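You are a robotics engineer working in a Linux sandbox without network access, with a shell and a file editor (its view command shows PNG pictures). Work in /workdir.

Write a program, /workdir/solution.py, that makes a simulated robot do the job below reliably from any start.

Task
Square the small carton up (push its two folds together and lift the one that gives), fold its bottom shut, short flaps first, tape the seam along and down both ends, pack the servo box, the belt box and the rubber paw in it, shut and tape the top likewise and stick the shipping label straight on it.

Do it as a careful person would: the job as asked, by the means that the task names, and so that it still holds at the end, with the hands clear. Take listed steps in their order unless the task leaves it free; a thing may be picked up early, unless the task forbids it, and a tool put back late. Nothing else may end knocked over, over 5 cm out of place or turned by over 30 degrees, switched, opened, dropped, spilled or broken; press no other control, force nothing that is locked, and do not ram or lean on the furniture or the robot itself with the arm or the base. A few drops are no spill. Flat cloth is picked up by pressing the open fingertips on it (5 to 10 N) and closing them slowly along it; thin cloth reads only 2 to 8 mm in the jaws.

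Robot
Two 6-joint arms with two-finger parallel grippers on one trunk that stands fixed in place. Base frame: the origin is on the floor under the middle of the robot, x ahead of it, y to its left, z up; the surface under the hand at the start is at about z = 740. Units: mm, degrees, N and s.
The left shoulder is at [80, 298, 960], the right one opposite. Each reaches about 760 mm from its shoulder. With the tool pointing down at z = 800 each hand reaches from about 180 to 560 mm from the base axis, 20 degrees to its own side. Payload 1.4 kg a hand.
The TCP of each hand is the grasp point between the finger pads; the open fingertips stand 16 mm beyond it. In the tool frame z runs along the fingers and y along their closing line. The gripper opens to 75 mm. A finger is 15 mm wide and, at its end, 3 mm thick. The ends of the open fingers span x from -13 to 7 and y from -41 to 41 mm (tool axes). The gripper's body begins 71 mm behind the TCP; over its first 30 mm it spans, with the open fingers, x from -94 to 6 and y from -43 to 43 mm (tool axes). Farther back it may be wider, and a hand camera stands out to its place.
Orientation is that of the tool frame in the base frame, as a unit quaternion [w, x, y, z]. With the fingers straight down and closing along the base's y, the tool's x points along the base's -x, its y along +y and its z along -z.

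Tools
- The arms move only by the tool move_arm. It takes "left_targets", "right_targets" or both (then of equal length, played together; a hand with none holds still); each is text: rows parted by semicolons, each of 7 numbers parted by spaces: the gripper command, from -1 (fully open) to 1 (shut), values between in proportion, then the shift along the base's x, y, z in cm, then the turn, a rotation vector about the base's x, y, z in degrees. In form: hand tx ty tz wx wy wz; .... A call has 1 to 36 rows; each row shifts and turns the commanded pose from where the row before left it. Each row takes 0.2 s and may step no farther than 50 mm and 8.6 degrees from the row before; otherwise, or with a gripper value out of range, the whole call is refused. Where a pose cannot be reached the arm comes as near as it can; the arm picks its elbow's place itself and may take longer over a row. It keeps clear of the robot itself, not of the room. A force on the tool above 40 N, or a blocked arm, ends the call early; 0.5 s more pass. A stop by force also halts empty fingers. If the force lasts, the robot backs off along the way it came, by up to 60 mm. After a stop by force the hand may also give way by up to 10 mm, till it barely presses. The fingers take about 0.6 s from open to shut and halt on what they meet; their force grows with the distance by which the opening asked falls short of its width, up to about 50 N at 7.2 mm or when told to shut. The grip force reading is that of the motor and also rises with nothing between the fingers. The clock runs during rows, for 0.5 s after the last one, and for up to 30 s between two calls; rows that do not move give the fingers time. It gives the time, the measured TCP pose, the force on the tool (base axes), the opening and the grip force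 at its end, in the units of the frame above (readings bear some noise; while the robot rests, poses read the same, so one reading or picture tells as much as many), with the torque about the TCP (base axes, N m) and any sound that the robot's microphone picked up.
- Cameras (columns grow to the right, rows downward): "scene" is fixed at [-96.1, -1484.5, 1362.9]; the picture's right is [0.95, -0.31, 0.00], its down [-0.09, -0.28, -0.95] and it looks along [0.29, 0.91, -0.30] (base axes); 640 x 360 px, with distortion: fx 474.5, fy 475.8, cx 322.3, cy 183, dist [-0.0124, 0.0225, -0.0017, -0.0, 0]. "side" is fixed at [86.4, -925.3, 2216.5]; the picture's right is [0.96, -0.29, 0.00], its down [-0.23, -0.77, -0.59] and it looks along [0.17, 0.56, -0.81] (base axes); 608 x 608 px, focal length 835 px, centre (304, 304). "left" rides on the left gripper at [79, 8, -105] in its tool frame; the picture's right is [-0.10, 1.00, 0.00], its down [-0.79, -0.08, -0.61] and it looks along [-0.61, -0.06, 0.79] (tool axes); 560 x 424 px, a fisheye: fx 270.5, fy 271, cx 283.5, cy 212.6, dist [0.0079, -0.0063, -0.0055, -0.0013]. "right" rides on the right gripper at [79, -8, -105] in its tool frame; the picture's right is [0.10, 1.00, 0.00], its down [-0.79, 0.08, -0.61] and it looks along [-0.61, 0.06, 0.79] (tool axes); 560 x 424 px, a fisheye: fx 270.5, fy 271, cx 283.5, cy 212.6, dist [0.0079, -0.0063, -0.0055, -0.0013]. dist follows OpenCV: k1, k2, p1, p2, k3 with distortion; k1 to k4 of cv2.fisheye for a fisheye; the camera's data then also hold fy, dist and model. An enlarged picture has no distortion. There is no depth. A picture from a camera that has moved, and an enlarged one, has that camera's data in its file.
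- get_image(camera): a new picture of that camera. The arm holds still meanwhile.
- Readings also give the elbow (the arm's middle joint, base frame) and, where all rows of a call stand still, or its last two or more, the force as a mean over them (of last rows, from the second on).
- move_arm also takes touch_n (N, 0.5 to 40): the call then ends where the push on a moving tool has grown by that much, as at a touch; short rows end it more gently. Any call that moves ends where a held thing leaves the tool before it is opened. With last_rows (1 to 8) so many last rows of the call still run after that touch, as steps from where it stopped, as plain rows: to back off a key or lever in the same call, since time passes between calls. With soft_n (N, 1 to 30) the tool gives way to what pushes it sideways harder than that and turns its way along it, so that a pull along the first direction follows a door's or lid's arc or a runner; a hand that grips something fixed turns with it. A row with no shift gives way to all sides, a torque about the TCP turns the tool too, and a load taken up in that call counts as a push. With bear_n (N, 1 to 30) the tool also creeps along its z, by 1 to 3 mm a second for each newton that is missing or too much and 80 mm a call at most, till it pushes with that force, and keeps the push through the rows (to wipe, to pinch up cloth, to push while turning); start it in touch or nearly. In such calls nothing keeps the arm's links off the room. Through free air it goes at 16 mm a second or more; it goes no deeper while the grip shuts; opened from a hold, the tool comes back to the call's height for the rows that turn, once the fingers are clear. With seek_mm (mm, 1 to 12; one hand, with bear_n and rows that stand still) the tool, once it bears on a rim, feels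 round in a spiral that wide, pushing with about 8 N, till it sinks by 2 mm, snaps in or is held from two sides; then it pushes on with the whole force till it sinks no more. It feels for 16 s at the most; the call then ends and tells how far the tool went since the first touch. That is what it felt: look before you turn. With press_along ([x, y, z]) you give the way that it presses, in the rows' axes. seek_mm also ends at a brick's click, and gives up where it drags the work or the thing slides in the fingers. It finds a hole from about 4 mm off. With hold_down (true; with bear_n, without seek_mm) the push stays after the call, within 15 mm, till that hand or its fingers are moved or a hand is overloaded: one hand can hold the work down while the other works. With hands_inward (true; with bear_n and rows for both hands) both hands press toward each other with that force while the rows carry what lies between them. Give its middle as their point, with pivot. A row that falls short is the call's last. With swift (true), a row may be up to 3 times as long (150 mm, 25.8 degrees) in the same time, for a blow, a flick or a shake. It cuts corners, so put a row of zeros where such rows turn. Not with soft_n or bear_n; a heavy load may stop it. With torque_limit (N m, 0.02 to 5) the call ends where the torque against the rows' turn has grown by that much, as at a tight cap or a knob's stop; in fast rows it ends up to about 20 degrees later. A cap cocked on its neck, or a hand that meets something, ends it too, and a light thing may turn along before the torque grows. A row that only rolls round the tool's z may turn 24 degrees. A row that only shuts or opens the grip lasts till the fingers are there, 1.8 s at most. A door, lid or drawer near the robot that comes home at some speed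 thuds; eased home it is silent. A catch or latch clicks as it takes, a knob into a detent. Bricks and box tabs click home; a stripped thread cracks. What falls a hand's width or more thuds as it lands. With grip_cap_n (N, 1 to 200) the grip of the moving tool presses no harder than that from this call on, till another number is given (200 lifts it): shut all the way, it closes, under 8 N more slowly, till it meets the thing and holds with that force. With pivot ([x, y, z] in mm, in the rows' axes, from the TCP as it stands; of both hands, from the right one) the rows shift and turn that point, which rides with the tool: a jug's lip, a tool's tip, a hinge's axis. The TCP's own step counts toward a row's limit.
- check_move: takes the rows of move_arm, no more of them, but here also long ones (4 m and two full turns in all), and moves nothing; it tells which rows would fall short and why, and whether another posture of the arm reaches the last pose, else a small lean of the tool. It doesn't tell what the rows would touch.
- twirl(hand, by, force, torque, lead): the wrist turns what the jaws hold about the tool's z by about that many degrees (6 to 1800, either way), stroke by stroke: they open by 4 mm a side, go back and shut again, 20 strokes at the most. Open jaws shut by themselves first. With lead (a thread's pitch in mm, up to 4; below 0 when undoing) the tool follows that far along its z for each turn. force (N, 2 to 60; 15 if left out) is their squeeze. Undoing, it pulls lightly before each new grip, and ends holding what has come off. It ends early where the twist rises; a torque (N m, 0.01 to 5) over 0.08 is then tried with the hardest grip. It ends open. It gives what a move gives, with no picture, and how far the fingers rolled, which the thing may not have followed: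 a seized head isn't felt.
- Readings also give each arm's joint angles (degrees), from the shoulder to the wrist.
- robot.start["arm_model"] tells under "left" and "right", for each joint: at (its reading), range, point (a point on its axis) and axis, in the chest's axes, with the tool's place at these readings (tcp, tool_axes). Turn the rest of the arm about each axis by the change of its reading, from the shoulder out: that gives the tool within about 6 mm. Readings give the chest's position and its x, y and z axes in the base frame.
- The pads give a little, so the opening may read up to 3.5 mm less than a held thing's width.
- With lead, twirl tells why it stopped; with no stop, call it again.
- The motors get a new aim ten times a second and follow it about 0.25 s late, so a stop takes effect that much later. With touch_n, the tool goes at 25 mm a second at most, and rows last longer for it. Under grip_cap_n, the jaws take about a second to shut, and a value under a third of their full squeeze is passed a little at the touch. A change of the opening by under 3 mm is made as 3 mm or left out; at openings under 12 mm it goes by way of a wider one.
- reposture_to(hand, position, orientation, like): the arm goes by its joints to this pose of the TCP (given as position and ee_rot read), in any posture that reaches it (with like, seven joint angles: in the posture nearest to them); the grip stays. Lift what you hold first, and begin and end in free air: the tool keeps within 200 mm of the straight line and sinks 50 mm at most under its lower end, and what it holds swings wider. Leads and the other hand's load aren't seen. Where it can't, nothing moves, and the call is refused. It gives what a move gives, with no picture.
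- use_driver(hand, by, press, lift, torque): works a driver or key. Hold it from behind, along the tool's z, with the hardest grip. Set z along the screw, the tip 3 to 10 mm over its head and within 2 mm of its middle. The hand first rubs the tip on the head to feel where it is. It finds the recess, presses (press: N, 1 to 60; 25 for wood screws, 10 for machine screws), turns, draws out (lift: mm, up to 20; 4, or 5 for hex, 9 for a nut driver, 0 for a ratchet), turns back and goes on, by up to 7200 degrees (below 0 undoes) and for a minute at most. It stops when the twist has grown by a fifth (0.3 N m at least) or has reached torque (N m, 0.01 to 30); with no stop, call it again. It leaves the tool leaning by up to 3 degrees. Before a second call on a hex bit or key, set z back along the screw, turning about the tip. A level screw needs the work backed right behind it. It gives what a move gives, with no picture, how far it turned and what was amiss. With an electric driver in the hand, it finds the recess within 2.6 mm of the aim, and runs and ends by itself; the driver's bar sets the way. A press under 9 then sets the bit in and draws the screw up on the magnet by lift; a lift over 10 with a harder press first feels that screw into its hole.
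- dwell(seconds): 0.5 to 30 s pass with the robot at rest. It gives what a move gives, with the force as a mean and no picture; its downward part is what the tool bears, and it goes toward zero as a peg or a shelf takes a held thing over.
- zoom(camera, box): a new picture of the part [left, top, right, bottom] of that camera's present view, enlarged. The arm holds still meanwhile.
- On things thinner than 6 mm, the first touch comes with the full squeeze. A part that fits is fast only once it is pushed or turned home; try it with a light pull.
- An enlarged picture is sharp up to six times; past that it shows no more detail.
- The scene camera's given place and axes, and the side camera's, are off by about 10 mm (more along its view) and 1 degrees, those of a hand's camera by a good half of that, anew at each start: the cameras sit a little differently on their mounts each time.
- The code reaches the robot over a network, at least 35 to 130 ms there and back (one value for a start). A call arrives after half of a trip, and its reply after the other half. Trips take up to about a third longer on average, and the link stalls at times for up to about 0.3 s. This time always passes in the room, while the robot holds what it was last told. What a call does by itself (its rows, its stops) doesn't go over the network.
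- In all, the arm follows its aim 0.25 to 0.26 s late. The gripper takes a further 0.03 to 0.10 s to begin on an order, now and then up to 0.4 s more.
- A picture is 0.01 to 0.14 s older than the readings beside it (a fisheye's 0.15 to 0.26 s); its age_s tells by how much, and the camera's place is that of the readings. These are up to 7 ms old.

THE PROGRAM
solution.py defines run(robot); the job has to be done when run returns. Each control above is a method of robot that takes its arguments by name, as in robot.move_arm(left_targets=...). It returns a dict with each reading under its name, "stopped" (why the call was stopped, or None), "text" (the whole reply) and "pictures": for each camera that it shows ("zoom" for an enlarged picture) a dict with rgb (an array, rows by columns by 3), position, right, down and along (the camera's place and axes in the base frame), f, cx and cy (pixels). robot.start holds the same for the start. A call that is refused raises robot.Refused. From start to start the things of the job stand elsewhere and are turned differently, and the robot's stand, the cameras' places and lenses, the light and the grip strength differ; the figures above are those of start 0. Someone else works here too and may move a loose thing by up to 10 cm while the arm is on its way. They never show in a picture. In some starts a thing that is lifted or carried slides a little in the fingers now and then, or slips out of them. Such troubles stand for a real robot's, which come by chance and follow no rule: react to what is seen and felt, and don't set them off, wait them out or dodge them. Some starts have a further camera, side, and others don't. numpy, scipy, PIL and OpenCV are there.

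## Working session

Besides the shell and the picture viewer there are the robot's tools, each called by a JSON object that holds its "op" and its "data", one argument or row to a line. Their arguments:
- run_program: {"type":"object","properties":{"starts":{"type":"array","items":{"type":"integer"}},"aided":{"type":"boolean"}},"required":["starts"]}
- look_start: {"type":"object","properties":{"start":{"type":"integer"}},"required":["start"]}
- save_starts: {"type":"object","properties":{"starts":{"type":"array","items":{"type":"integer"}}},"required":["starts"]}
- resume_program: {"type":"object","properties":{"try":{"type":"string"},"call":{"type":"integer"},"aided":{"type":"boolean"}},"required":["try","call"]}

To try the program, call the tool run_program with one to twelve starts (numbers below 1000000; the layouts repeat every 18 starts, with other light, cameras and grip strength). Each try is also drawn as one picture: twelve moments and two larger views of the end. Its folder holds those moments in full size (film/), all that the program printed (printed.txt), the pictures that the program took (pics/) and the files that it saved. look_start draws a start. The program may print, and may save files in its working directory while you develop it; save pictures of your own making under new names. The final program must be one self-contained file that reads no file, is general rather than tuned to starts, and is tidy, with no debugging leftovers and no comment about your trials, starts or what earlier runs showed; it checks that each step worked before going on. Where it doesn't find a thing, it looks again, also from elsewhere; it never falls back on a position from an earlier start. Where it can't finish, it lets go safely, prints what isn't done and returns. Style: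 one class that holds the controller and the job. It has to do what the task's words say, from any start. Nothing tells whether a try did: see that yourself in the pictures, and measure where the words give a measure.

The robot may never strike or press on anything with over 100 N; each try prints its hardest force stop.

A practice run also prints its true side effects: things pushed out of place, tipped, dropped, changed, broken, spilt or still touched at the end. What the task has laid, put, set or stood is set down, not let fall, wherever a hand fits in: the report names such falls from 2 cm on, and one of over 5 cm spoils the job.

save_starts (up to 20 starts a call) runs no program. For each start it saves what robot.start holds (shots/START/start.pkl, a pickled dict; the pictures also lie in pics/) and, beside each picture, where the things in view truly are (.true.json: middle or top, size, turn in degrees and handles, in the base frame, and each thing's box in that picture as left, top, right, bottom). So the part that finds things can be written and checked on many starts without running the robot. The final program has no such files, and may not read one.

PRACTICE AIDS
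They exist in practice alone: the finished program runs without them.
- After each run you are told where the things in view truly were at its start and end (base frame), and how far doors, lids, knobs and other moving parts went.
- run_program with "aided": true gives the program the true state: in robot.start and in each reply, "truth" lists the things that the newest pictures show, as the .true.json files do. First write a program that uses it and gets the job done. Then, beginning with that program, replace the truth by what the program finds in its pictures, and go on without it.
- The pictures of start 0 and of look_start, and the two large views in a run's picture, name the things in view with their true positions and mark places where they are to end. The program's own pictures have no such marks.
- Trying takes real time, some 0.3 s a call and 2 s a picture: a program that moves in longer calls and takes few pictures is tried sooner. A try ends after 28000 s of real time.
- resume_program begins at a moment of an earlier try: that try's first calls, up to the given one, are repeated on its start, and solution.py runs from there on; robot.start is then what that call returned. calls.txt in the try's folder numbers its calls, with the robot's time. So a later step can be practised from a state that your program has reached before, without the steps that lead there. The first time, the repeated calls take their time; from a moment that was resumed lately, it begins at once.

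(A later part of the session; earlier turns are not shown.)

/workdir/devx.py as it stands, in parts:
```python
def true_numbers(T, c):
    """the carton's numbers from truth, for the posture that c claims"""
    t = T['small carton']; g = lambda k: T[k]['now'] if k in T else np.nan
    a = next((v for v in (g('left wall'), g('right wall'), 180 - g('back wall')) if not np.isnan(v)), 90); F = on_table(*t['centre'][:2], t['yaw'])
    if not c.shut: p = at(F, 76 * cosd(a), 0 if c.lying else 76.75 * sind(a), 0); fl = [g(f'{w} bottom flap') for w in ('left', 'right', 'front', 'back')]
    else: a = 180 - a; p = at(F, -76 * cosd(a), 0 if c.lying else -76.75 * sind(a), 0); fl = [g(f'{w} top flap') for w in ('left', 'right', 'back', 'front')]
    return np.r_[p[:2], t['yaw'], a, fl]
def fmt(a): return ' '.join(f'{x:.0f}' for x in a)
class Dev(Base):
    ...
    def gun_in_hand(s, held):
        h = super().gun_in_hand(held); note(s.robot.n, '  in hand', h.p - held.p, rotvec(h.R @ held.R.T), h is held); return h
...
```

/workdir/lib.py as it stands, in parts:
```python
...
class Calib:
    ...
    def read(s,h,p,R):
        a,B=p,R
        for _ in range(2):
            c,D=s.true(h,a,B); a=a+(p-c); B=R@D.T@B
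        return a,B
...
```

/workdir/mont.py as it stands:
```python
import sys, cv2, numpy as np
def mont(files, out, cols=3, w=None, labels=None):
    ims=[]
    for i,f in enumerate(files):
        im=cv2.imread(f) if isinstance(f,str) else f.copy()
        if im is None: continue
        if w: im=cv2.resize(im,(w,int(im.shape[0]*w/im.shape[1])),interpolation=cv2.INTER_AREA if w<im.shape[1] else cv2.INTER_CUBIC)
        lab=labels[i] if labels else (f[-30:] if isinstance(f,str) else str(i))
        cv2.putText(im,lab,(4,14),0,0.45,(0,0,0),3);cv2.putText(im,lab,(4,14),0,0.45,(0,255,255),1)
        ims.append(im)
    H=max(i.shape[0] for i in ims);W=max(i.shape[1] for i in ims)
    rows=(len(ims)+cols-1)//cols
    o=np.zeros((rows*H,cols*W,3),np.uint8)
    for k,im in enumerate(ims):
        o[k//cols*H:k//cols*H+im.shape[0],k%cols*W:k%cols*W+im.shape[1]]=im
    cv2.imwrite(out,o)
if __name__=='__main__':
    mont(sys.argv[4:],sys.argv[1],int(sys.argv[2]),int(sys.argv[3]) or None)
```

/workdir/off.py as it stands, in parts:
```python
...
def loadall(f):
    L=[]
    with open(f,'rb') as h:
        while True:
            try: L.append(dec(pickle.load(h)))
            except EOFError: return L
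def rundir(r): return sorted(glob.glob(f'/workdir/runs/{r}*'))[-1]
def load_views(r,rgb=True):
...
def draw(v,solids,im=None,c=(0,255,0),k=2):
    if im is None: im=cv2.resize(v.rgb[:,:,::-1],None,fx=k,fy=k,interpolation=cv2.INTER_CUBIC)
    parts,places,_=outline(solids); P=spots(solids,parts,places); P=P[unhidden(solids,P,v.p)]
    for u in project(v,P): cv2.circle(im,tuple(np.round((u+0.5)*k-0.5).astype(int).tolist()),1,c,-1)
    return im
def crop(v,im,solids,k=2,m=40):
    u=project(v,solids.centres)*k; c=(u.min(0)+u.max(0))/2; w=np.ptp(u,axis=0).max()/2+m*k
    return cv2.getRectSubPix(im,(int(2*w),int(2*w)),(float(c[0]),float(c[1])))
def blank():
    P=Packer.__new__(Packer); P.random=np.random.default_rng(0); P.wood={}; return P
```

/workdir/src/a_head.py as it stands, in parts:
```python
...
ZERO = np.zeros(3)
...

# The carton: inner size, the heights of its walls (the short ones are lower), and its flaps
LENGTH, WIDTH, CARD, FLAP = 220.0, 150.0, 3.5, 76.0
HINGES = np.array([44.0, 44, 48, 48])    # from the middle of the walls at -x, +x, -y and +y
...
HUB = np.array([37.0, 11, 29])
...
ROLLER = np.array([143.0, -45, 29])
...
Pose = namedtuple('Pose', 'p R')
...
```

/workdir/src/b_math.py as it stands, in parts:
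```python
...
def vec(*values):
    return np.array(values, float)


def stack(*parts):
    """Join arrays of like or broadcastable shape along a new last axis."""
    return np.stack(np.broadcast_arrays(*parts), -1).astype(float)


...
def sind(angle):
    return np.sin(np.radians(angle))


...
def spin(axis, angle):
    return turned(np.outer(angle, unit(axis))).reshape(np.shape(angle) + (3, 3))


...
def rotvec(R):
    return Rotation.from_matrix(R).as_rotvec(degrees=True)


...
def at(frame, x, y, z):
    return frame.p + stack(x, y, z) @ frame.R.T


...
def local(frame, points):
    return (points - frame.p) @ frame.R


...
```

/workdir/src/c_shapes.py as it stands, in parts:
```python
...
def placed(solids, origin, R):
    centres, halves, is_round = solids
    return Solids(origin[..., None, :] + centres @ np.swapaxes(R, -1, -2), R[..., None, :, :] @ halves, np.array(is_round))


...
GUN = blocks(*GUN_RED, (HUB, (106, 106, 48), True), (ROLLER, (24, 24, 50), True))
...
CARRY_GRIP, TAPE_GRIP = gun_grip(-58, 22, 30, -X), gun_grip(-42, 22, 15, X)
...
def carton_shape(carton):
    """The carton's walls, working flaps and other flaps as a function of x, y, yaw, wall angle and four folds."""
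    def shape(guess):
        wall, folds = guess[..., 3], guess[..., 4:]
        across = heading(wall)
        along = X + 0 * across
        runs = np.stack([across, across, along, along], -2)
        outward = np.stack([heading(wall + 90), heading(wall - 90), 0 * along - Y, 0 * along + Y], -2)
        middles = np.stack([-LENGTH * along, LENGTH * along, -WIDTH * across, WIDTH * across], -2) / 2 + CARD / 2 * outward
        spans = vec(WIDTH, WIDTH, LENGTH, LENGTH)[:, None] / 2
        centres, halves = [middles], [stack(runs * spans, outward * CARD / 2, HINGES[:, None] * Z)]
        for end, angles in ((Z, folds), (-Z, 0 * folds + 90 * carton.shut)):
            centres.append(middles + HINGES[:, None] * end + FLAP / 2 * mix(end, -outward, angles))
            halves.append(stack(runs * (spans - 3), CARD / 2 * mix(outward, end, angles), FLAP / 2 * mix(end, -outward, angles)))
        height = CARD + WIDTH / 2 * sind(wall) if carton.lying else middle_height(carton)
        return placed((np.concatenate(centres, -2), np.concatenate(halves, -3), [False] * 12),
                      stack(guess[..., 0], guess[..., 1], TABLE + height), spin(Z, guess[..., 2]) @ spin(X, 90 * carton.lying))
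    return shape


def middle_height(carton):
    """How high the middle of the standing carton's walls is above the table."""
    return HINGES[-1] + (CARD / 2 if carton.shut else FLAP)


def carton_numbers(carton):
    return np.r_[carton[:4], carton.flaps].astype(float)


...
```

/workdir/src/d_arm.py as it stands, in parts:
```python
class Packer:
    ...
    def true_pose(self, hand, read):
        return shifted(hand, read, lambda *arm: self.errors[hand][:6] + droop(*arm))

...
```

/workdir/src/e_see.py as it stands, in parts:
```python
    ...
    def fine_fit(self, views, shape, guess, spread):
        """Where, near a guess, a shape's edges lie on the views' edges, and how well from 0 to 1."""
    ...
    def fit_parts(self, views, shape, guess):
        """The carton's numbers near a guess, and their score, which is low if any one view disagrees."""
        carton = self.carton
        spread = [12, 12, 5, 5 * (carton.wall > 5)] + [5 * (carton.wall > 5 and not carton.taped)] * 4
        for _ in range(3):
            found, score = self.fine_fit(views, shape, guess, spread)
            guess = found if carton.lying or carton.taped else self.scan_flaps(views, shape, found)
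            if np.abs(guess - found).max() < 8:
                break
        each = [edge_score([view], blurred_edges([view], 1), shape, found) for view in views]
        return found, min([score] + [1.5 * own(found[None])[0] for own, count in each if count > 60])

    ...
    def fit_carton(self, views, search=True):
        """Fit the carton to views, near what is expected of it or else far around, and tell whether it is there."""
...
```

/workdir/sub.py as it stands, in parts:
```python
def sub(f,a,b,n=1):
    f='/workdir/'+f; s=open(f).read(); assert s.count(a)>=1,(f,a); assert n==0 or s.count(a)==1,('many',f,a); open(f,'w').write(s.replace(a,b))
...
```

View /workdir/v/a.png

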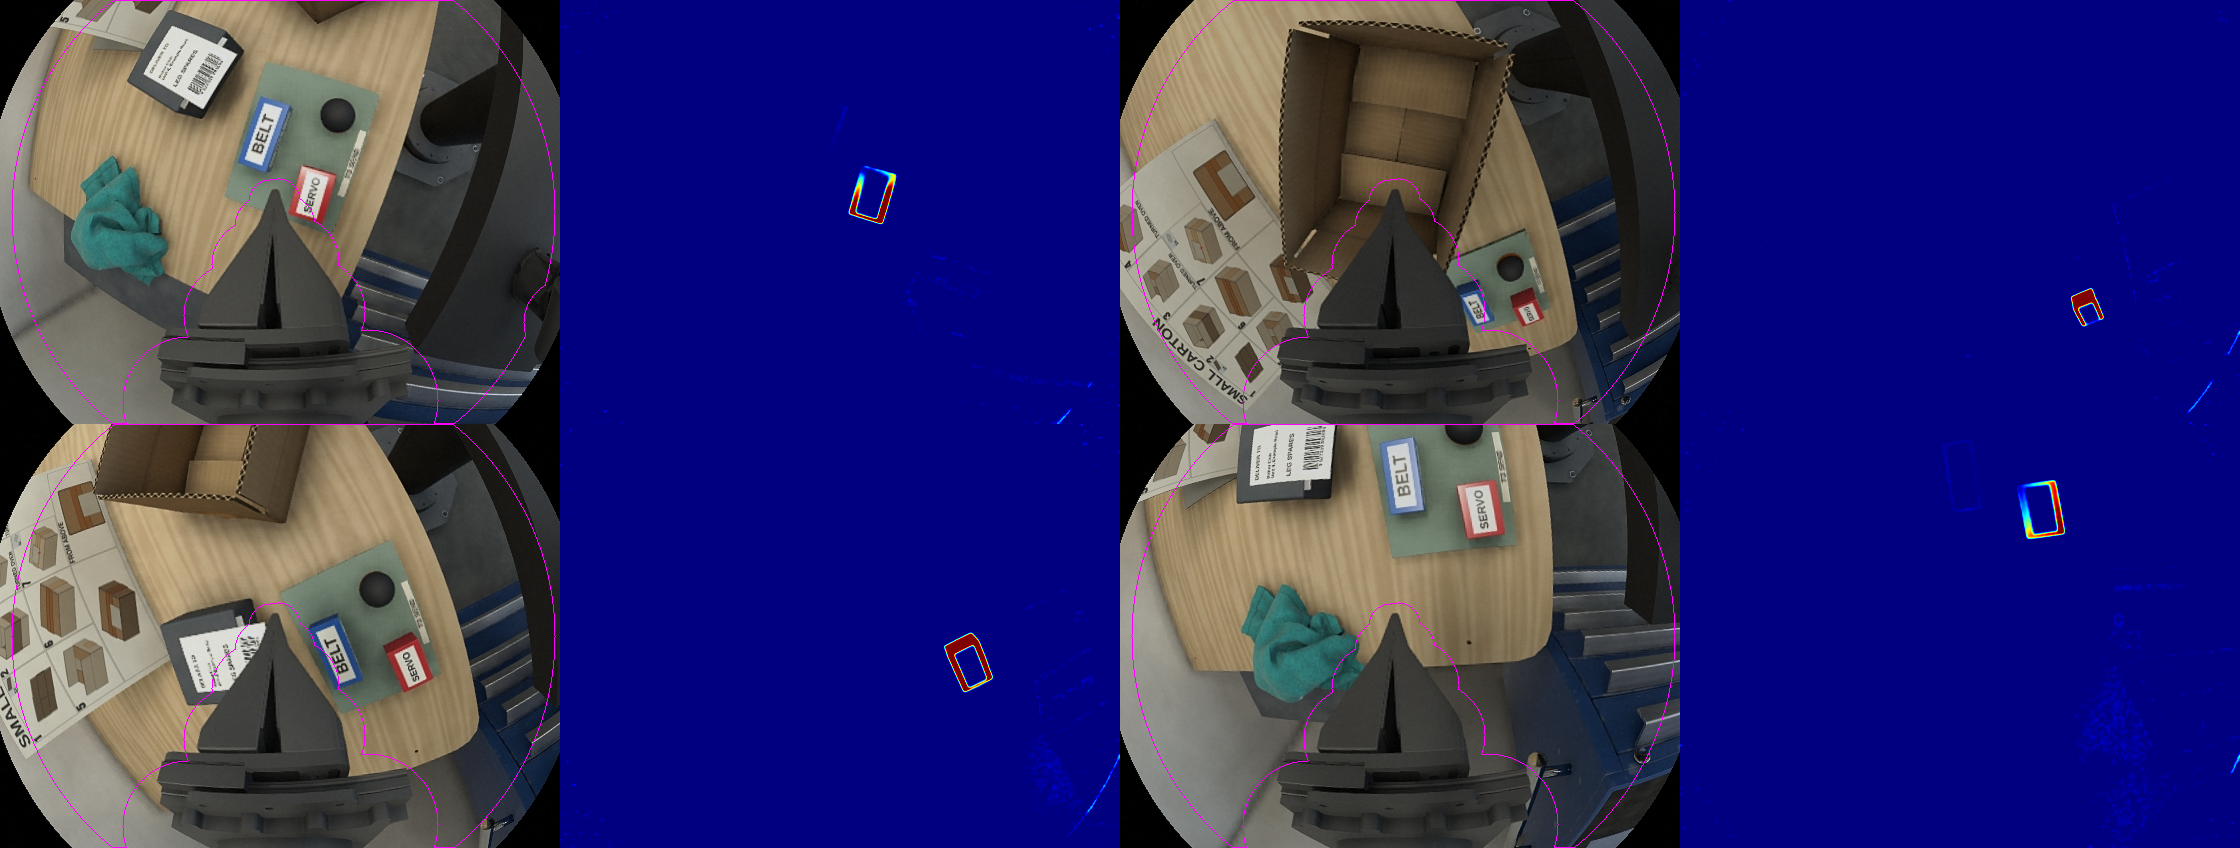

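```bash
cd /workdir; cat sub.py; cat t4.py; cat t5.py; python3 - <<'EOF'
from sub import *
sub('src/c_shapes.py','''        height = CARD + WIDTH / 2 * sind(wall) if carton.lying else middle_height(carton)
        return placed((np.concatenate(centres, -2), np.concatenate(halves, -3), [False] * 12),
''','''        for end in [Z] * carton.taped + [-Z] * carton.shut:
            centres.append(0 * along[..., None, :] + (HINGES[-1] + CARD / 2 - 21) * end)
            halves.append(stack((LENGTH / 2 + CARD + 1) * along, TAPE / 2 * across, 22 * Z)[..., None, :, :])
        height = CARD + WIDTH / 2 * sind(wall) if carton.lying else middle_height(carton)
        return placed((np.concatenate(centres, -2), np.concatenate(halves, -3), [False] * (9 + len(centres))),
''')
sub('src/c_shapes.py','''"""The carton's walls, working flaps and other flaps as a function of x, y, yaw, wall angle and four folds."""''','''"""The carton's walls, working flaps, other flaps and tapes as a function of x, y, yaw, wall angle and four folds."""''')
sub('src/a_head.py','''LENGTH, WIDTH, CARD, FLAP = 220.0, 150.0, 3.5, 76.0''','''LENGTH, WIDTH, CARD, FLAP, TAPE = 220.0, 150.0, 3.5, 76.0, 48.0''')
sub('src/a_head.py','''the heights of its walls (the short ones are lower), and its flaps''','''the heights of its walls (the short ones are lower), its flaps and the tape's width''')
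sub('src/e_see.py','''spread = [12, 12, 5, 5 * (carton.wall > 5)] +''','''spread = [12, 12, 5, (1.5 if carton.shut or carton.taped else 5) * (carton.wall > 5)] +''')
EOF
cat > t12.py <<'EOF'
"""refit recorded fits with the present code; filter by expression on f"""
exec(open('off.py').read())
def cases(runs):
    for r in runs:
        V={v.n:v for v in load_views(r)}
        for f in loadall(rundir(r)+'/fits.pk'):
            if all(n in V for n in f['views']): yield r,f,[V[n] for n in f['views']]
P=blank(); ims=[]
for r,f,views in cases(sys.argv[2:]):
    c=f['before']; n=f['views'][-1]
    if not eval(sys.argv[1]): continue
    P.wood=f['wood']; P.carton=c; t=time.time(); s=P.fit_carton(views); tr=true_numbers(f['truth'],P.carton) if 'small carton' in f['truth'] else np.zeros(8)
    print(r,n,f"{f['score']:.2f} {fmt(carton_numbers(f['after'])-tr)} | {s:.2f} {fmt(carton_numbers(P.carton)-tr)}  {time.time()-t:.1f}s")
    S=carton_shape(P.carton)(carton_numbers(P.carton)); ims+=[cv2.resize(crop(v,draw(v,S),S),(500,500)) for v in views]
ims=ims[-12:]
while len(ims)%4: ims.append(0*ims[0])
cv2.imwrite('v/a.png',np.vstack([np.hstack(ims[i:i+4]) for i in range(0,len(ims),4)]))
EOF
python3 t12.py "c.shut or c.taped" 067_start0 067_start5
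```

```text
def sub(f,a,b,n=1):
    f='/workdir/'+f; s=open(f).read(); assert s.count(a)>=1,(f,a); assert n==0 or s.count(a)==1,('many',f,a); open(f,'w').write(s.replace(a,b))
def between(f,a,b,new):
    f='/workdir/'+f; s=open(f).read(); i=s.index(a); j=s.index(b,i+1) if b else len(s); open(f,'w').write(s[:i]+new+s[j:])
"""t4.py RUN.. : build reference fits (seeded from truth) -> /tmp/ref_RUN.pk"""
exec(open('off.py').read())
def cases(r):
    V={v.n:v for v in load_views(r)}
    for f in loadall(rundir(r)+'/fits.pk'):
        if all(n in V for n in f['views']) and 'small carton' in f['truth']: yield f,[V[n] for n in f['views']]
def offset(r):
    """own frame = rigid motion of the truth frame, from the fits that agree"""
    A=[];B=[]
    for f in loadall(rundir(r)+'/fits.pk'):
        if f['score']>0.24 and 'small carton' in f['truth']: A.append(carton_numbers(f['after'])[:3]-true_numbers(f['truth'],f['after'])[:3])
    A=np.array(A); A[:,2]=wrap(A[:,2]); return np.median(A,0)
if __name__=='__main__':
  P=blank()
  for r in sys.argv[1:]:
    off=offset(r); out={}
    for f,views in cases(r):
        c=f['before']; tr=true_numbers(f['truth'],c); g=carton_numbers(c); tr=np.where(np.isnan(tr),g,tr); tr[:3]+=off; tr[2]=g[2]+wrap(tr[2]-g[2]); shape=carton_shape(c)
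        found,score=max((P.fine_fit(views,shape,tr,[5,5,2]+[0 if c.wall<5 else 2]*5) for _ in range(2)),key=lambda x:x[1])
        out[f['views'][-1]]=(found,score)
        print(r,f['views'],f['tag'][:14],f"was {f['score']:.2f} ref {score:.2f} d {fmt(found-tr)} | got {fmt(carton_numbers(f['after'])-found)}")
    pickle.dump(out,open(f'/tmp/ref_{r}.pk','wb'))
"""t5.py RUN.. : seeds + edge refinement from far-off guesses"""
exec(open('t4.py').read().split("if __name__")[0])
P=blank(); rng=np.random.default_rng(1); E=lambda k,d:float(os.environ.get(k,d))
def looks_brown(t): return np.minimum(ramp(t[...,1]+t[...,2],-0.3,-0.12),ramp(np.abs(t[...,1]-t[...,2]),0.45,0.25))
def blurred_edges(views,blur):
    return [np.vstack([cv2.GaussianBlur(e,(0,0),blur)-E('S',0)*cv2.GaussianBlur(e,(0,0),3*blur+2) for e in v.edges]) for v in views]
def seeds_of(score,guess,spread,n=4000,k=5):
    tries=guess+spread*rng.normal(size=(n,len(guess))); out=[]
    for t in tries[np.argsort(-score(tries))[:200]]:
        if all(norm((t-s)[:3]/(20,20,10))>1.3 for s in out): out.append(t)
    return out[:k]
N=[];R=[];W=[]
for r in sys.argv[1:]:
    ref=pickle.load(open(f'/tmp/ref_{r}.pk','rb'))
    for f,views in cases(r):
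        found,sc=ref[f['views'][-1]]
        if sc<0.2 or len(views)!=2 or f['views'][0] in (330,389): continue
        P.wood=f['wood']; c=f['before']; shape=carton_shape(c); g=found.copy(); g[:3]+=rng.normal(size=3)*(45,45,18); t=time.time()
        spread=vec(60,60,24,0,0,0,0,0); B=P.colours(views,looks_brown)
        for v,b in zip(views,B): near=cv2.dilate((b>0).astype(np.float32),np.ones((7,7))); v.edges=[e*near for e in edge_maps(v)]
        col=colour_score(views,B,shape,g)
        es=edge_score(views,blurred_edges(views,E('B',6)),shape,g)[0]; cs=lambda T:np.concatenate([es(x)*np.maximum(col(x),0)**E('C',1) for x in np.array_split(T,1+len(T)//500)]); S=seeds_of(cs,g,spread,5000,6)
        def fine(s):
            for blur,share in ((4,1),(2,0.4),(1,0.15)):
                sc=edge_score(views,blurred_edges(views,blur),shape,s)[0]; s=P.climb(sc,s,share*vec(12,12,5,0,0,0,0,0),7)
            return s,sc(s[None])[0]
        res=sorted(map(fine,S),key=lambda x:-x[1]); ok=[norm((x[0]-found)[:3])<5 for x in res]
        wrong=[x for x,o in zip(res,ok) if not o]; N.append((ok[0],any(ok))); R.append(edge_score(views,blurred_edges(views,1),shape,found)[0](found[None])[0]); W+=[x[1] for x in wrong[:1]]
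N=np.array(N); print({k:os.environ.get(k) for k in 'SBC'},len(N),N.sum(0),'right',np.percentile(R,(0,10,50)).round(2).tolist(),'wrong',np.percentile(W,(50,90,100)).round(2).tolist())
067_start0 430 0.24 -8 4 1 -1 -8 -8 -0 -0 | 0.31 -8 4 1 -1 -8 -8 -0 -0  0.4s
067_start0 448 0.26 -8 2 -0 0 -8 -7 -0 -0 | 0.32 -7 2 -1 1 -8 -7 -0 -0  0.4s
067_start0 468 0.29 -8 3 -0 -1 -1 -1 -5 2 | 0.30 -8 3 -0 -1 -1 -1 -5 2  0.4s
067_start0 483 0.29 -9 2 0 -0 -1 1 1 -0 | 0.28 -9 2 0 -0 -1 1 1 -0  2.5s
067_start0 496 0.30 -8 3 0 -0 -1 1 1 -0 | 0.29 -8 3 0 -0 -1 1 1 -0  2.5s
067_start0 523 0.31 -10 4 1 -1 -1 1 1 -1 | 0.30 -10 4 1 -0 -1 1 1 -1  2.6s
067_start0 548 0.29 -10 4 1 -1 -2 1 1 -1 | 0.28 -10 4 1 -1 -1 1 1 -1  2.6s
067_start0 573 0.29 -9 4 0 -1 -1 1 1 -1 | 0.29 -9 4 0 -1 -1 1 1 -1  2.6s
067_start0 590 0.26 -9 1 -0 0 -0 -0 1 -1 | 0.26 -9 1 -0 0 -0 -0 1 -1  2.7s
067_start0 620 0.29 -8 2 -0 0 1 -1 0 -1 | 0.29 -8 2 -0 0 1 -1 0 -1  2.7s
067_start0 640 0.31 -9 3 -0 1 1 -1 0 -1 | 0.31 -9 3 -0 1 1 -0 -0 -1  2.8s
067_start0 663 0.35 -10 3 -0 0 0 2 1 -1 | 0.35 -10 3 0 0 0 1 0 -1  2.9s
067_start0 685 0.34 -8 2 0 -0 1 3 1 -1 | 0.35 -8 2 0 -0 1 3 1 -1  2.7s
067_start0 704 0.32 -8 3 0 -0 1 3 -1 -0 | 0.33 -9 3 1 -0 0 3 -1 -0  2.7s
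067_start0 715 0.38 -8 3 -0 0 -9 -9 -1 -1 | 0.38 -8 3 -0 -0 -8 -4 -1 0  2.1s
067_start0 733 0.36 -9 4 1 -0 -8 1 0 -0 | 0.36 -8 4 1 -0 -7 1 0 -0  5.2s
067_start0 744 0.41 -9 4 0 -1 -10 -7 0 1 | 0.42 -9 4 0 -0 -8 -6 0 1  2.0s
067_start0 811 0.23 -8 5 1 -1 -9 -7 -0 -0 | 0.33 -8 5 1 -1 -9 -7 -0 -0  0.5s
067_start0 876 0.23 -0 13 7 -6 -9 -7 -0 -0 | 0.34 -9 3 0 0 -9 -7 -0 -0  0.5s
067_start5 359 0.26 -12 -8 -1 -1 -9 -9 -0 -0 | 0.33 -12 -7 -1 -0 -9 -9 -0 -0  0.5s
067_start5 363 0.24 -12 -8 -1 -1 -9 -9 -0 -0 | 0.31 -12 -7 -1 -0 -9 -9 -0 -0  0.4s
067_start5 381 0.25 -10 -5 0 -2 -9 -9 -0 -0 | 0.32 -11 -6 -1 -1 -9 -9 -0 -0  0.4s
067_start5 402 0.30 -10 -6 -1 -0 1 2 -1 -4 | 0.29 -10 -6 -1 -0 1 2 -3 -3  0.4s
067_start5 417 0.26 -13 -8 -1 2 2 1 1 1 | 0.25 -13 -7 -1 1 3 0 1 1  2.7s
067_start5 432 0.28 -12 -7 -2 -0 0 2 1 2 | 0.27 -10 -5 -2 1 2 1 1 2  2.7s
067_start5 465 0.28 -12 -6 -1 -0 1 1 1 1 | 0.27 -12 -6 -1 -0 0 2 0 1  2.6s
067_start5 491 0.26 -11 -6 -2 -0 1 2 1 1 | 0.25 -11 -5 -2 0 1 2 1 1  2.6s
067_start5 519 0.25 -12 -5 -1 -1 1 2 1 1 | 0.24 -12 -5 -1 -1 1 2 1 1  2.6s
067_start5 533 0.23 -11 -6 -0 -2 1 2 -1 2 | 0.23 -13 -10 -2 -1 0 2 2 -0  8.1s
067_start5 563 0.27 -12 -7 -1 -1 1 1 2 0 | 0.27 -12 -7 -1 -1 1 1 2 -0  2.7s
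067_start5 583 0.27 -13 -7 -1 -0 2 0 2 -2 | 0.27 -13 -7 -1 -1 1 1 2 -1  2.7s
067_start5 609 0.29 -13 -6 -1 -1 -0 2 2 -0 | 0.30 -12 -7 -1 -1 0 2 2 0  2.8s
067_start5 631 0.33 -13 -8 -2 0 -1 3 2 -0 | 0.33 -12 -8 -2 0 1 3 2 -0  3.1s
067_start5 650 0.38 -12 -7 -1 0 -1 2 0 0 | 0.38 -11 -8 -1 -0 -1 2 -0 0  2.9s
067_start5 661 0.39 -13 -4 -2 2 -7 -10 -0 0 | 0.37 -13 -5 -1 1 -10 -12 1 3  2.1s
067_start5 722 0.23 -15 -6 -1 2 -10 -11 -0 -0 | 0.31 -15 -6 -1 3 -10 -11 -0 -0  0.5s
067_start5 784 0.25 -5 3 4 -6 -9 -11 -0 -0 | 0.33 -12 -8 -2 0 -9 -11 -0 -0  0.5s
```

```bash
cd /workdir; cat > t10.py <<'EOF'
"""gun in hand fits"""
exec(open('off.py').read())
ims=[]; P=blank()
for r in sys.argv[1:]:
    notes=[l.split() for l in open(rundir(r)+'/notes.txt') if 'in hand' in l]
    V={v.n:v for v in load_views(r)}; st=loadall(rundir(r)+'/state_end.pk')[0]; P.errors=st['errors']; P.wood=st['wood']
    for l in notes:
        v=V[int(l[0])]; tool=P.true_pose('right',v.tool); P.picture=lambda *a,**k:v; P.pose=lambda h:tool
        held=TAPE_GRIP if 'tape the' in v.tag else CARRY_GRIP
        print(r,l[0],' '.join(l[3:]))
        for k in range(6):
            d=np.random.default_rng(k).normal(size=3)*(8,10,5)*(k>0); R=spin(Y,d[2]); h0=Pose(vec(d[0],0,d[1])+R@held.p,R@held.R)
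            t=time.time(); h=P.gun_in_hand(h0); print('   from',d,'->',local(h,ZERO)-local(held,ZERO),rotvec(h.R@held.R.T)[1].round(1),'roller',at(h,*ROLLER)-at(held,*ROLLER),h is h0,round(getattr(P,'sc',0),2),f'{time.time()-t:.1f}s')
            if k==0: S=placed(GUN,at(tool,*h.p),tool.R@h.R); ims.append(draw(v,S,k=1))
while len(ims)%3: ims.append(0*ims[0])
cv2.imwrite('v/a.png',np.vstack([np.hstack(ims[i:i+3]) for i in range(0,len(ims),3)]))
EOF
python3 t10.py 067_start0 067_start5
```

```text
067_start0 305 [-15.5 0. 23.8] [ 0. -7.3 0. ] False
   from [ 0. -0.  0.] -> [ 2.9  0.  22.3] -7.3 roller [-17.8   0.   42.1] False 0 0.1s
   from [2.8 8.2 1.7] -> [ 2.9  0.  27.7] -3.2 roller [-14.1   0.   35.6] False 0 0.1s
   from [ 1.5 -5.2 -2.1] -> [ 3.6  0.  18.1] -11.6 roller [-23.2  -0.   50. ] False 0 0.1s
   from [ 16.3 -25.6   2.1] -> [ -9.9   0.  -10.8] -9.7 roller [ 3.9 -0.  24.3] False 0 0.1s
   from [-5.2 -1.7  8.3] -> [ 2.9  0.  22.4] -7.2 roller [-17.8   0.   42. ] False 0 0.1s
   from [ -6.4 -13.2  -1.2] -> [ 11.4   0.  -10.3] -13.5 roller [-19.6   0.   26.4] False 0 0.1s
067_start0 381 [ 0.5 0. -6.6] [ 0. -2.2 0. ] False
   from [ 0. -0.  0.] -> [ 0.7  0.  -8. ] -2.2 roller [ 0.1  0.  -1.1] False 0 0.1s
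   from [2.8 8.2 1.7] -> [ 0.6  0.  -7.9] -2.1 roller [ 0.2  0.  -1.2] False 0 0.1s
   from [ 1.5 -5.2 -2.1] -> [ 0.8  0.  -8.3] -2.4 roller [-0.1 -0.  -0.6] False 0 0.1s
   from [ 16.3 -25.6   2.1] -> [ -4.7   0.  -32.5] -13.0 roller [ 5.5  0.  13. ] False 0 0.1s
   from [-5.2 -1.7  8.3] -> [ 0.6  0.  -8. ] -2.1 roller [ 0.1  0.  -1.1] False 0 0.1s
   from [ -6.4 -13.2  -1.2] -> [  3.2   0.  -10.9] -5.9 roller [-4.3 -0.   7.1] False 0 0.1s
067_start0 759 [ 0.2 0. -3.1] [ 0. -3.1 0. ] False
   from [ 0. -0.  0.] -> [-0.4  0.  -5.3] -3.1 roller [-0.5  0.   4.7] False 0 0.1s
   from [2.8 8.2 1.7] -> [-3.2  0.   3.2] 2.8 roller [ 4.2  0.  -4.9] False 0 0.1s
   from [ 1.5 -5.2 -2.1] -> [ 1.5 -0.  -8.9] -6.4 roller [-3.9  0.  10.9] False 0 0.1s
   from [ 16.3 -25.6   2.1] -> [ 1.5  0.  -8.9] -6.3 roller [-3.8 -0.  10.8] False 0 0.1s
   from [-5.2 -1.7  8.3] -> [-0.4  0.  -5.2] -3.0 roller [-0.5  0.   4.7] False 0 0.1s
   from [ -6.4 -13.2  -1.2] -> [ 1.7  0.  -9.2] -6.7 roller [-4.2  0.  11.5] False 0 0.1s
067_start5 310 [-0.2 0. 6.3] [-0. 0.1 0. ] False
   from [ 0. -0.  0.] -> [-1.4  0.   6.2] 0.1 roller [-0.2  0.   5.9] False 0 0.1s
   from [2.8 8.2 1.7] -> [-1.5  0.   6.6] 0.5 roller [0.1 0.  5.3] False 0 0.1s
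   from [ 1.5 -5.2 -2.1] -> [-1.3  0.   5.9] -0.1 roller [-0.4  0.   6.5] False 0 0.1s
   from [ 16.3 -25.6   2.1] -> [0.5 0.  0. ] -4.9 roller [-4.7  0.  15.2] False 0 0.1s
   from [-5.2 -1.7  8.3] -> [-1.4  0.   6.2] 0.1 roller [-0.2 -0.   6. ] False 0 0.1s
   from [ -6.4 -13.2  -1.2] -> [-0.   0.   1.5] -3.7 roller [-3.5 -0.  13. ] False 0 0.1s
067_start5 671 [-0.5 0. 8.4] [ 0. -1.8 0. ] False
   from [ 0. -0.  0.] -> [-2.6  0.   7.1] -1.6 roller [-0.7  0.  12.6] False 0 0.1s
   from [2.8 8.2 1.7] -> [-2.7 -0.   8. ] -1.2 roller [-0.5  0.  12.2] False 0 0.1s
   from [ 1.5 -5.2 -2.1] -> [-0.4 -0.   0.8] -6.8 roller [-6.1  0.  22. ] False 0 0.1s
   from [ 16.3 -25.6   2.1] -> [ -5.7   0.  -18.3] -19.3 roller [-8.7 -0.  45.5] False 0 0.1s
   from [-5.2 -1.7  8.3] -> [4.  0.  4.1] 12.8 roller [  0.5   0.  -37.1] False 0 0.1s
   from [ -6.4 -13.2  -1.2] -> [-1.7  0.   4.1] -4.0 roller [-3.1 -0.  16.9] False 0 0.1s
```

View /workdir/v/a.png

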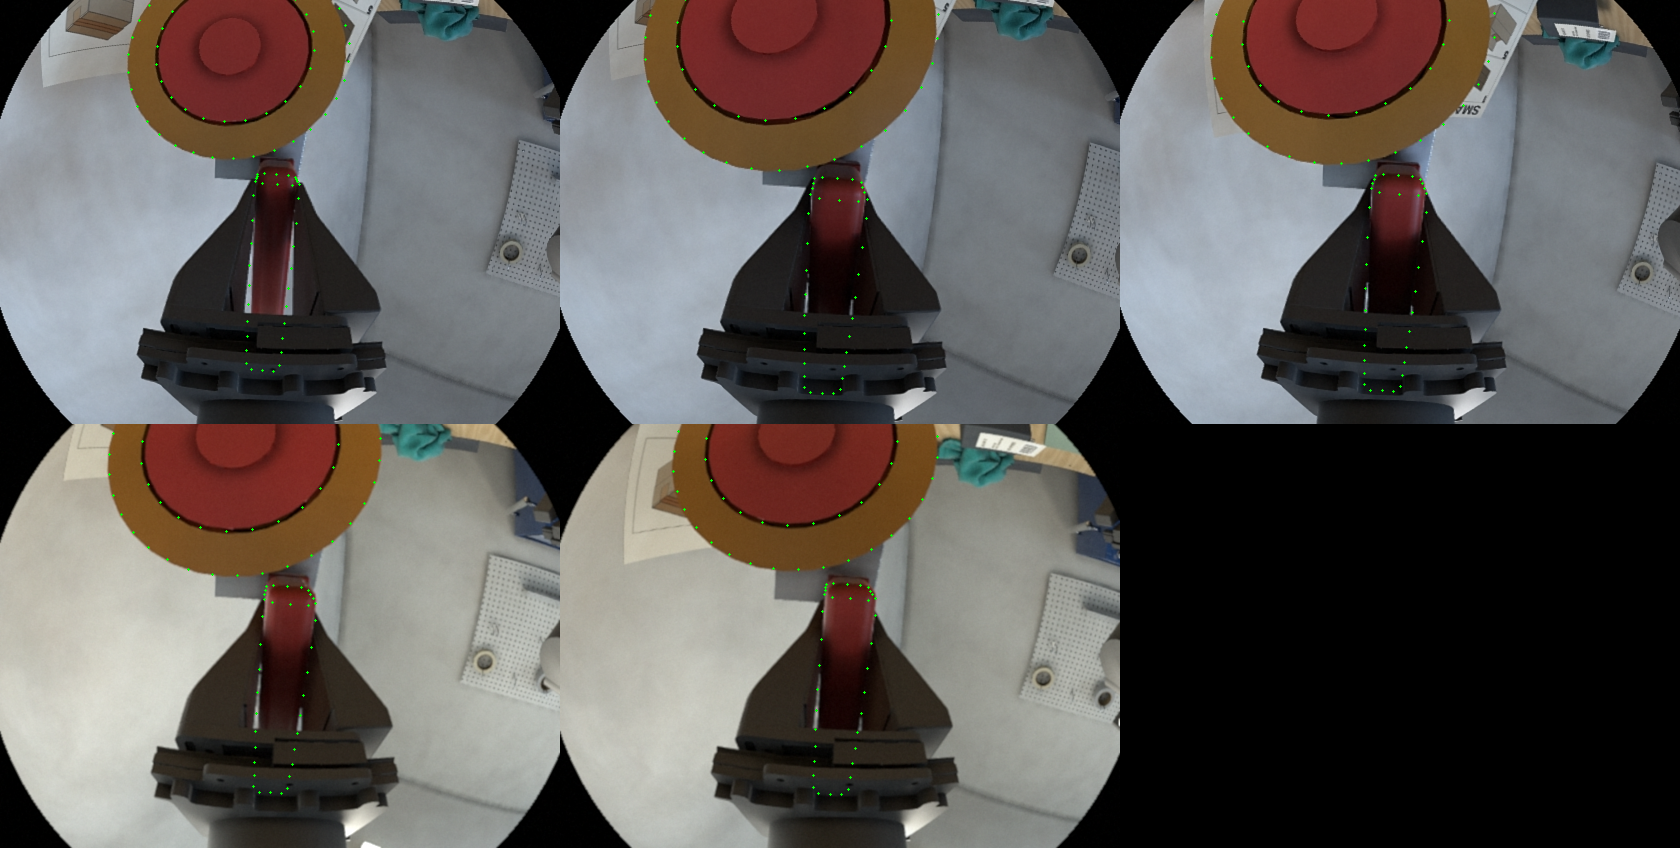

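```bash
cd /workdir; cat > t13.py <<'EOF'
exec(open('off.py').read())
P=blank()
for r in sys.argv[1:]:
    notes=[l.split() for l in open(rundir(r)+'/notes.txt') if 'in hand' in l]
    V={v.n:v for v in load_views(r)}; st=loadall(rundir(r)+'/state_end.pk')[0]; P.errors=st['errors']; P.wood=st['wood']
    for l in notes:
        v=V[int(l[0])]; tool=P.true_pose('right',v.tool); held=TAPE_GRIP; hub=at(held,*HUB+26*Z)
        def slipped(g):
            R=spin(Y,g[...,2]); return Pose(hub+stack(g[...,0],0,g[...,1])+R@(held.p-hub),R@held.R)
        def shape(g):
            p=slipped(g); return placed(GUN,tool.p+p.p@tool.R.T,tool.R@p.R)
        out=[]
        for a in range(-16,13,2):
            f,s=max((P.fine_fit([v],shape,vec(0,z,a),[6,8,0]) for z in (0,15,30)),key=lambda x:x[1]); out.append(f'{a}:{s:.2f}({f[0]:.0f},{f[1]:.0f})')
        t=v.truth['red tape gun']; c=local(tool,vec(*t['centre'])+(-9,3 if '0'==r[-1] else -7,0)); 
        print(r,l[0],'true centre in tool - nominal',c-at(held,0,0,29),' '.join(out))
EOF
python3 t13.py 067_start0 067_start5
```

```text
067_start0 305 true centre in tool - nominal [-12.5  -1.   26.5] -16:0.36(-11,33) -14:0.40(-11,32) -12:0.42(-11,32) -10:0.43(-11,31) -8:0.45(-10,31) -6:0.45(-11,30) -4:0.45(-11,30) -2:0.46(-11,30) 0:0.42(-12,30) 2:0.37(-12,30) 4:0.34(-13,30) 6:0.33(-13,31) 8:0.32(-15,32) 10:0.33(-16,32) 12:0.32(-17,31)
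067_start0 381 true centre in tool - nominal [ 1.1 -0.7 -9.2] -16:0.39(-2,6) -14:0.41(-0,2) -12:0.45(1,0) -10:0.48(2,-1) -8:0.51(2,-2) -6:0.55(2,-2) -4:0.53(2,-4) -2:0.53(2,-5) 0:0.47(2,-5) 2:0.44(1,-6) 4:0.38(1,-6) 6:0.37(-1,-3) 8:0.34(-1,-3) 10:0.31(-3,-3) 12:0.30(-3,-3)
067_start0 759 true centre in tool - nominal [ 0.8 -0.3 -5.6] -16:0.38(1,5) -14:0.42(1,5) -12:0.44(2,3) -10:0.48(2,2) -8:0.49(3,1) -6:0.49(3,0) -4:0.47(2,0) -2:0.44(2,-1) 0:0.40(2,-2) 2:0.35(3,-1) 4:0.34(1,-0) 6:0.33(-0,0) 8:0.28(-0,0) 10:0.25(-1,1) 12:0.26(-0,-1)
067_start5 310 true centre in tool - nominal [-2.7 -1.   5.9] -16:0.40(-2,13) -14:0.43(-2,12) -12:0.45(-1,11) -10:0.50(-1,9) -8:0.55(-0,8) -6:0.58(-0,8) -4:0.61(0,7) -2:0.60(0,7) 0:0.61(-0,6) 2:0.60(-1,6) 4:0.54(-1,6) 6:0.52(-1,5) 8:0.48(-2,5) 10:0.45(-3,6) 12:0.38(-4,6)
067_start5 671 true centre in tool - nominal [-3.1 -3.5  7.7] -16:0.46(-0,14) -14:0.51(0,13) -12:0.54(1,12) -10:0.57(1,12) -8:0.60(1,11) -6:0.59(1,11) -4:0.56(1,10) -2:0.57(1,10) 0:0.53(0,10) 2:0.50(0,10) 4:0.48(-0,10) 6:0.44(-1,11) 8:0.41(-2,11) 10:0.39(-2,11) 12:0.36(-3,11)
```

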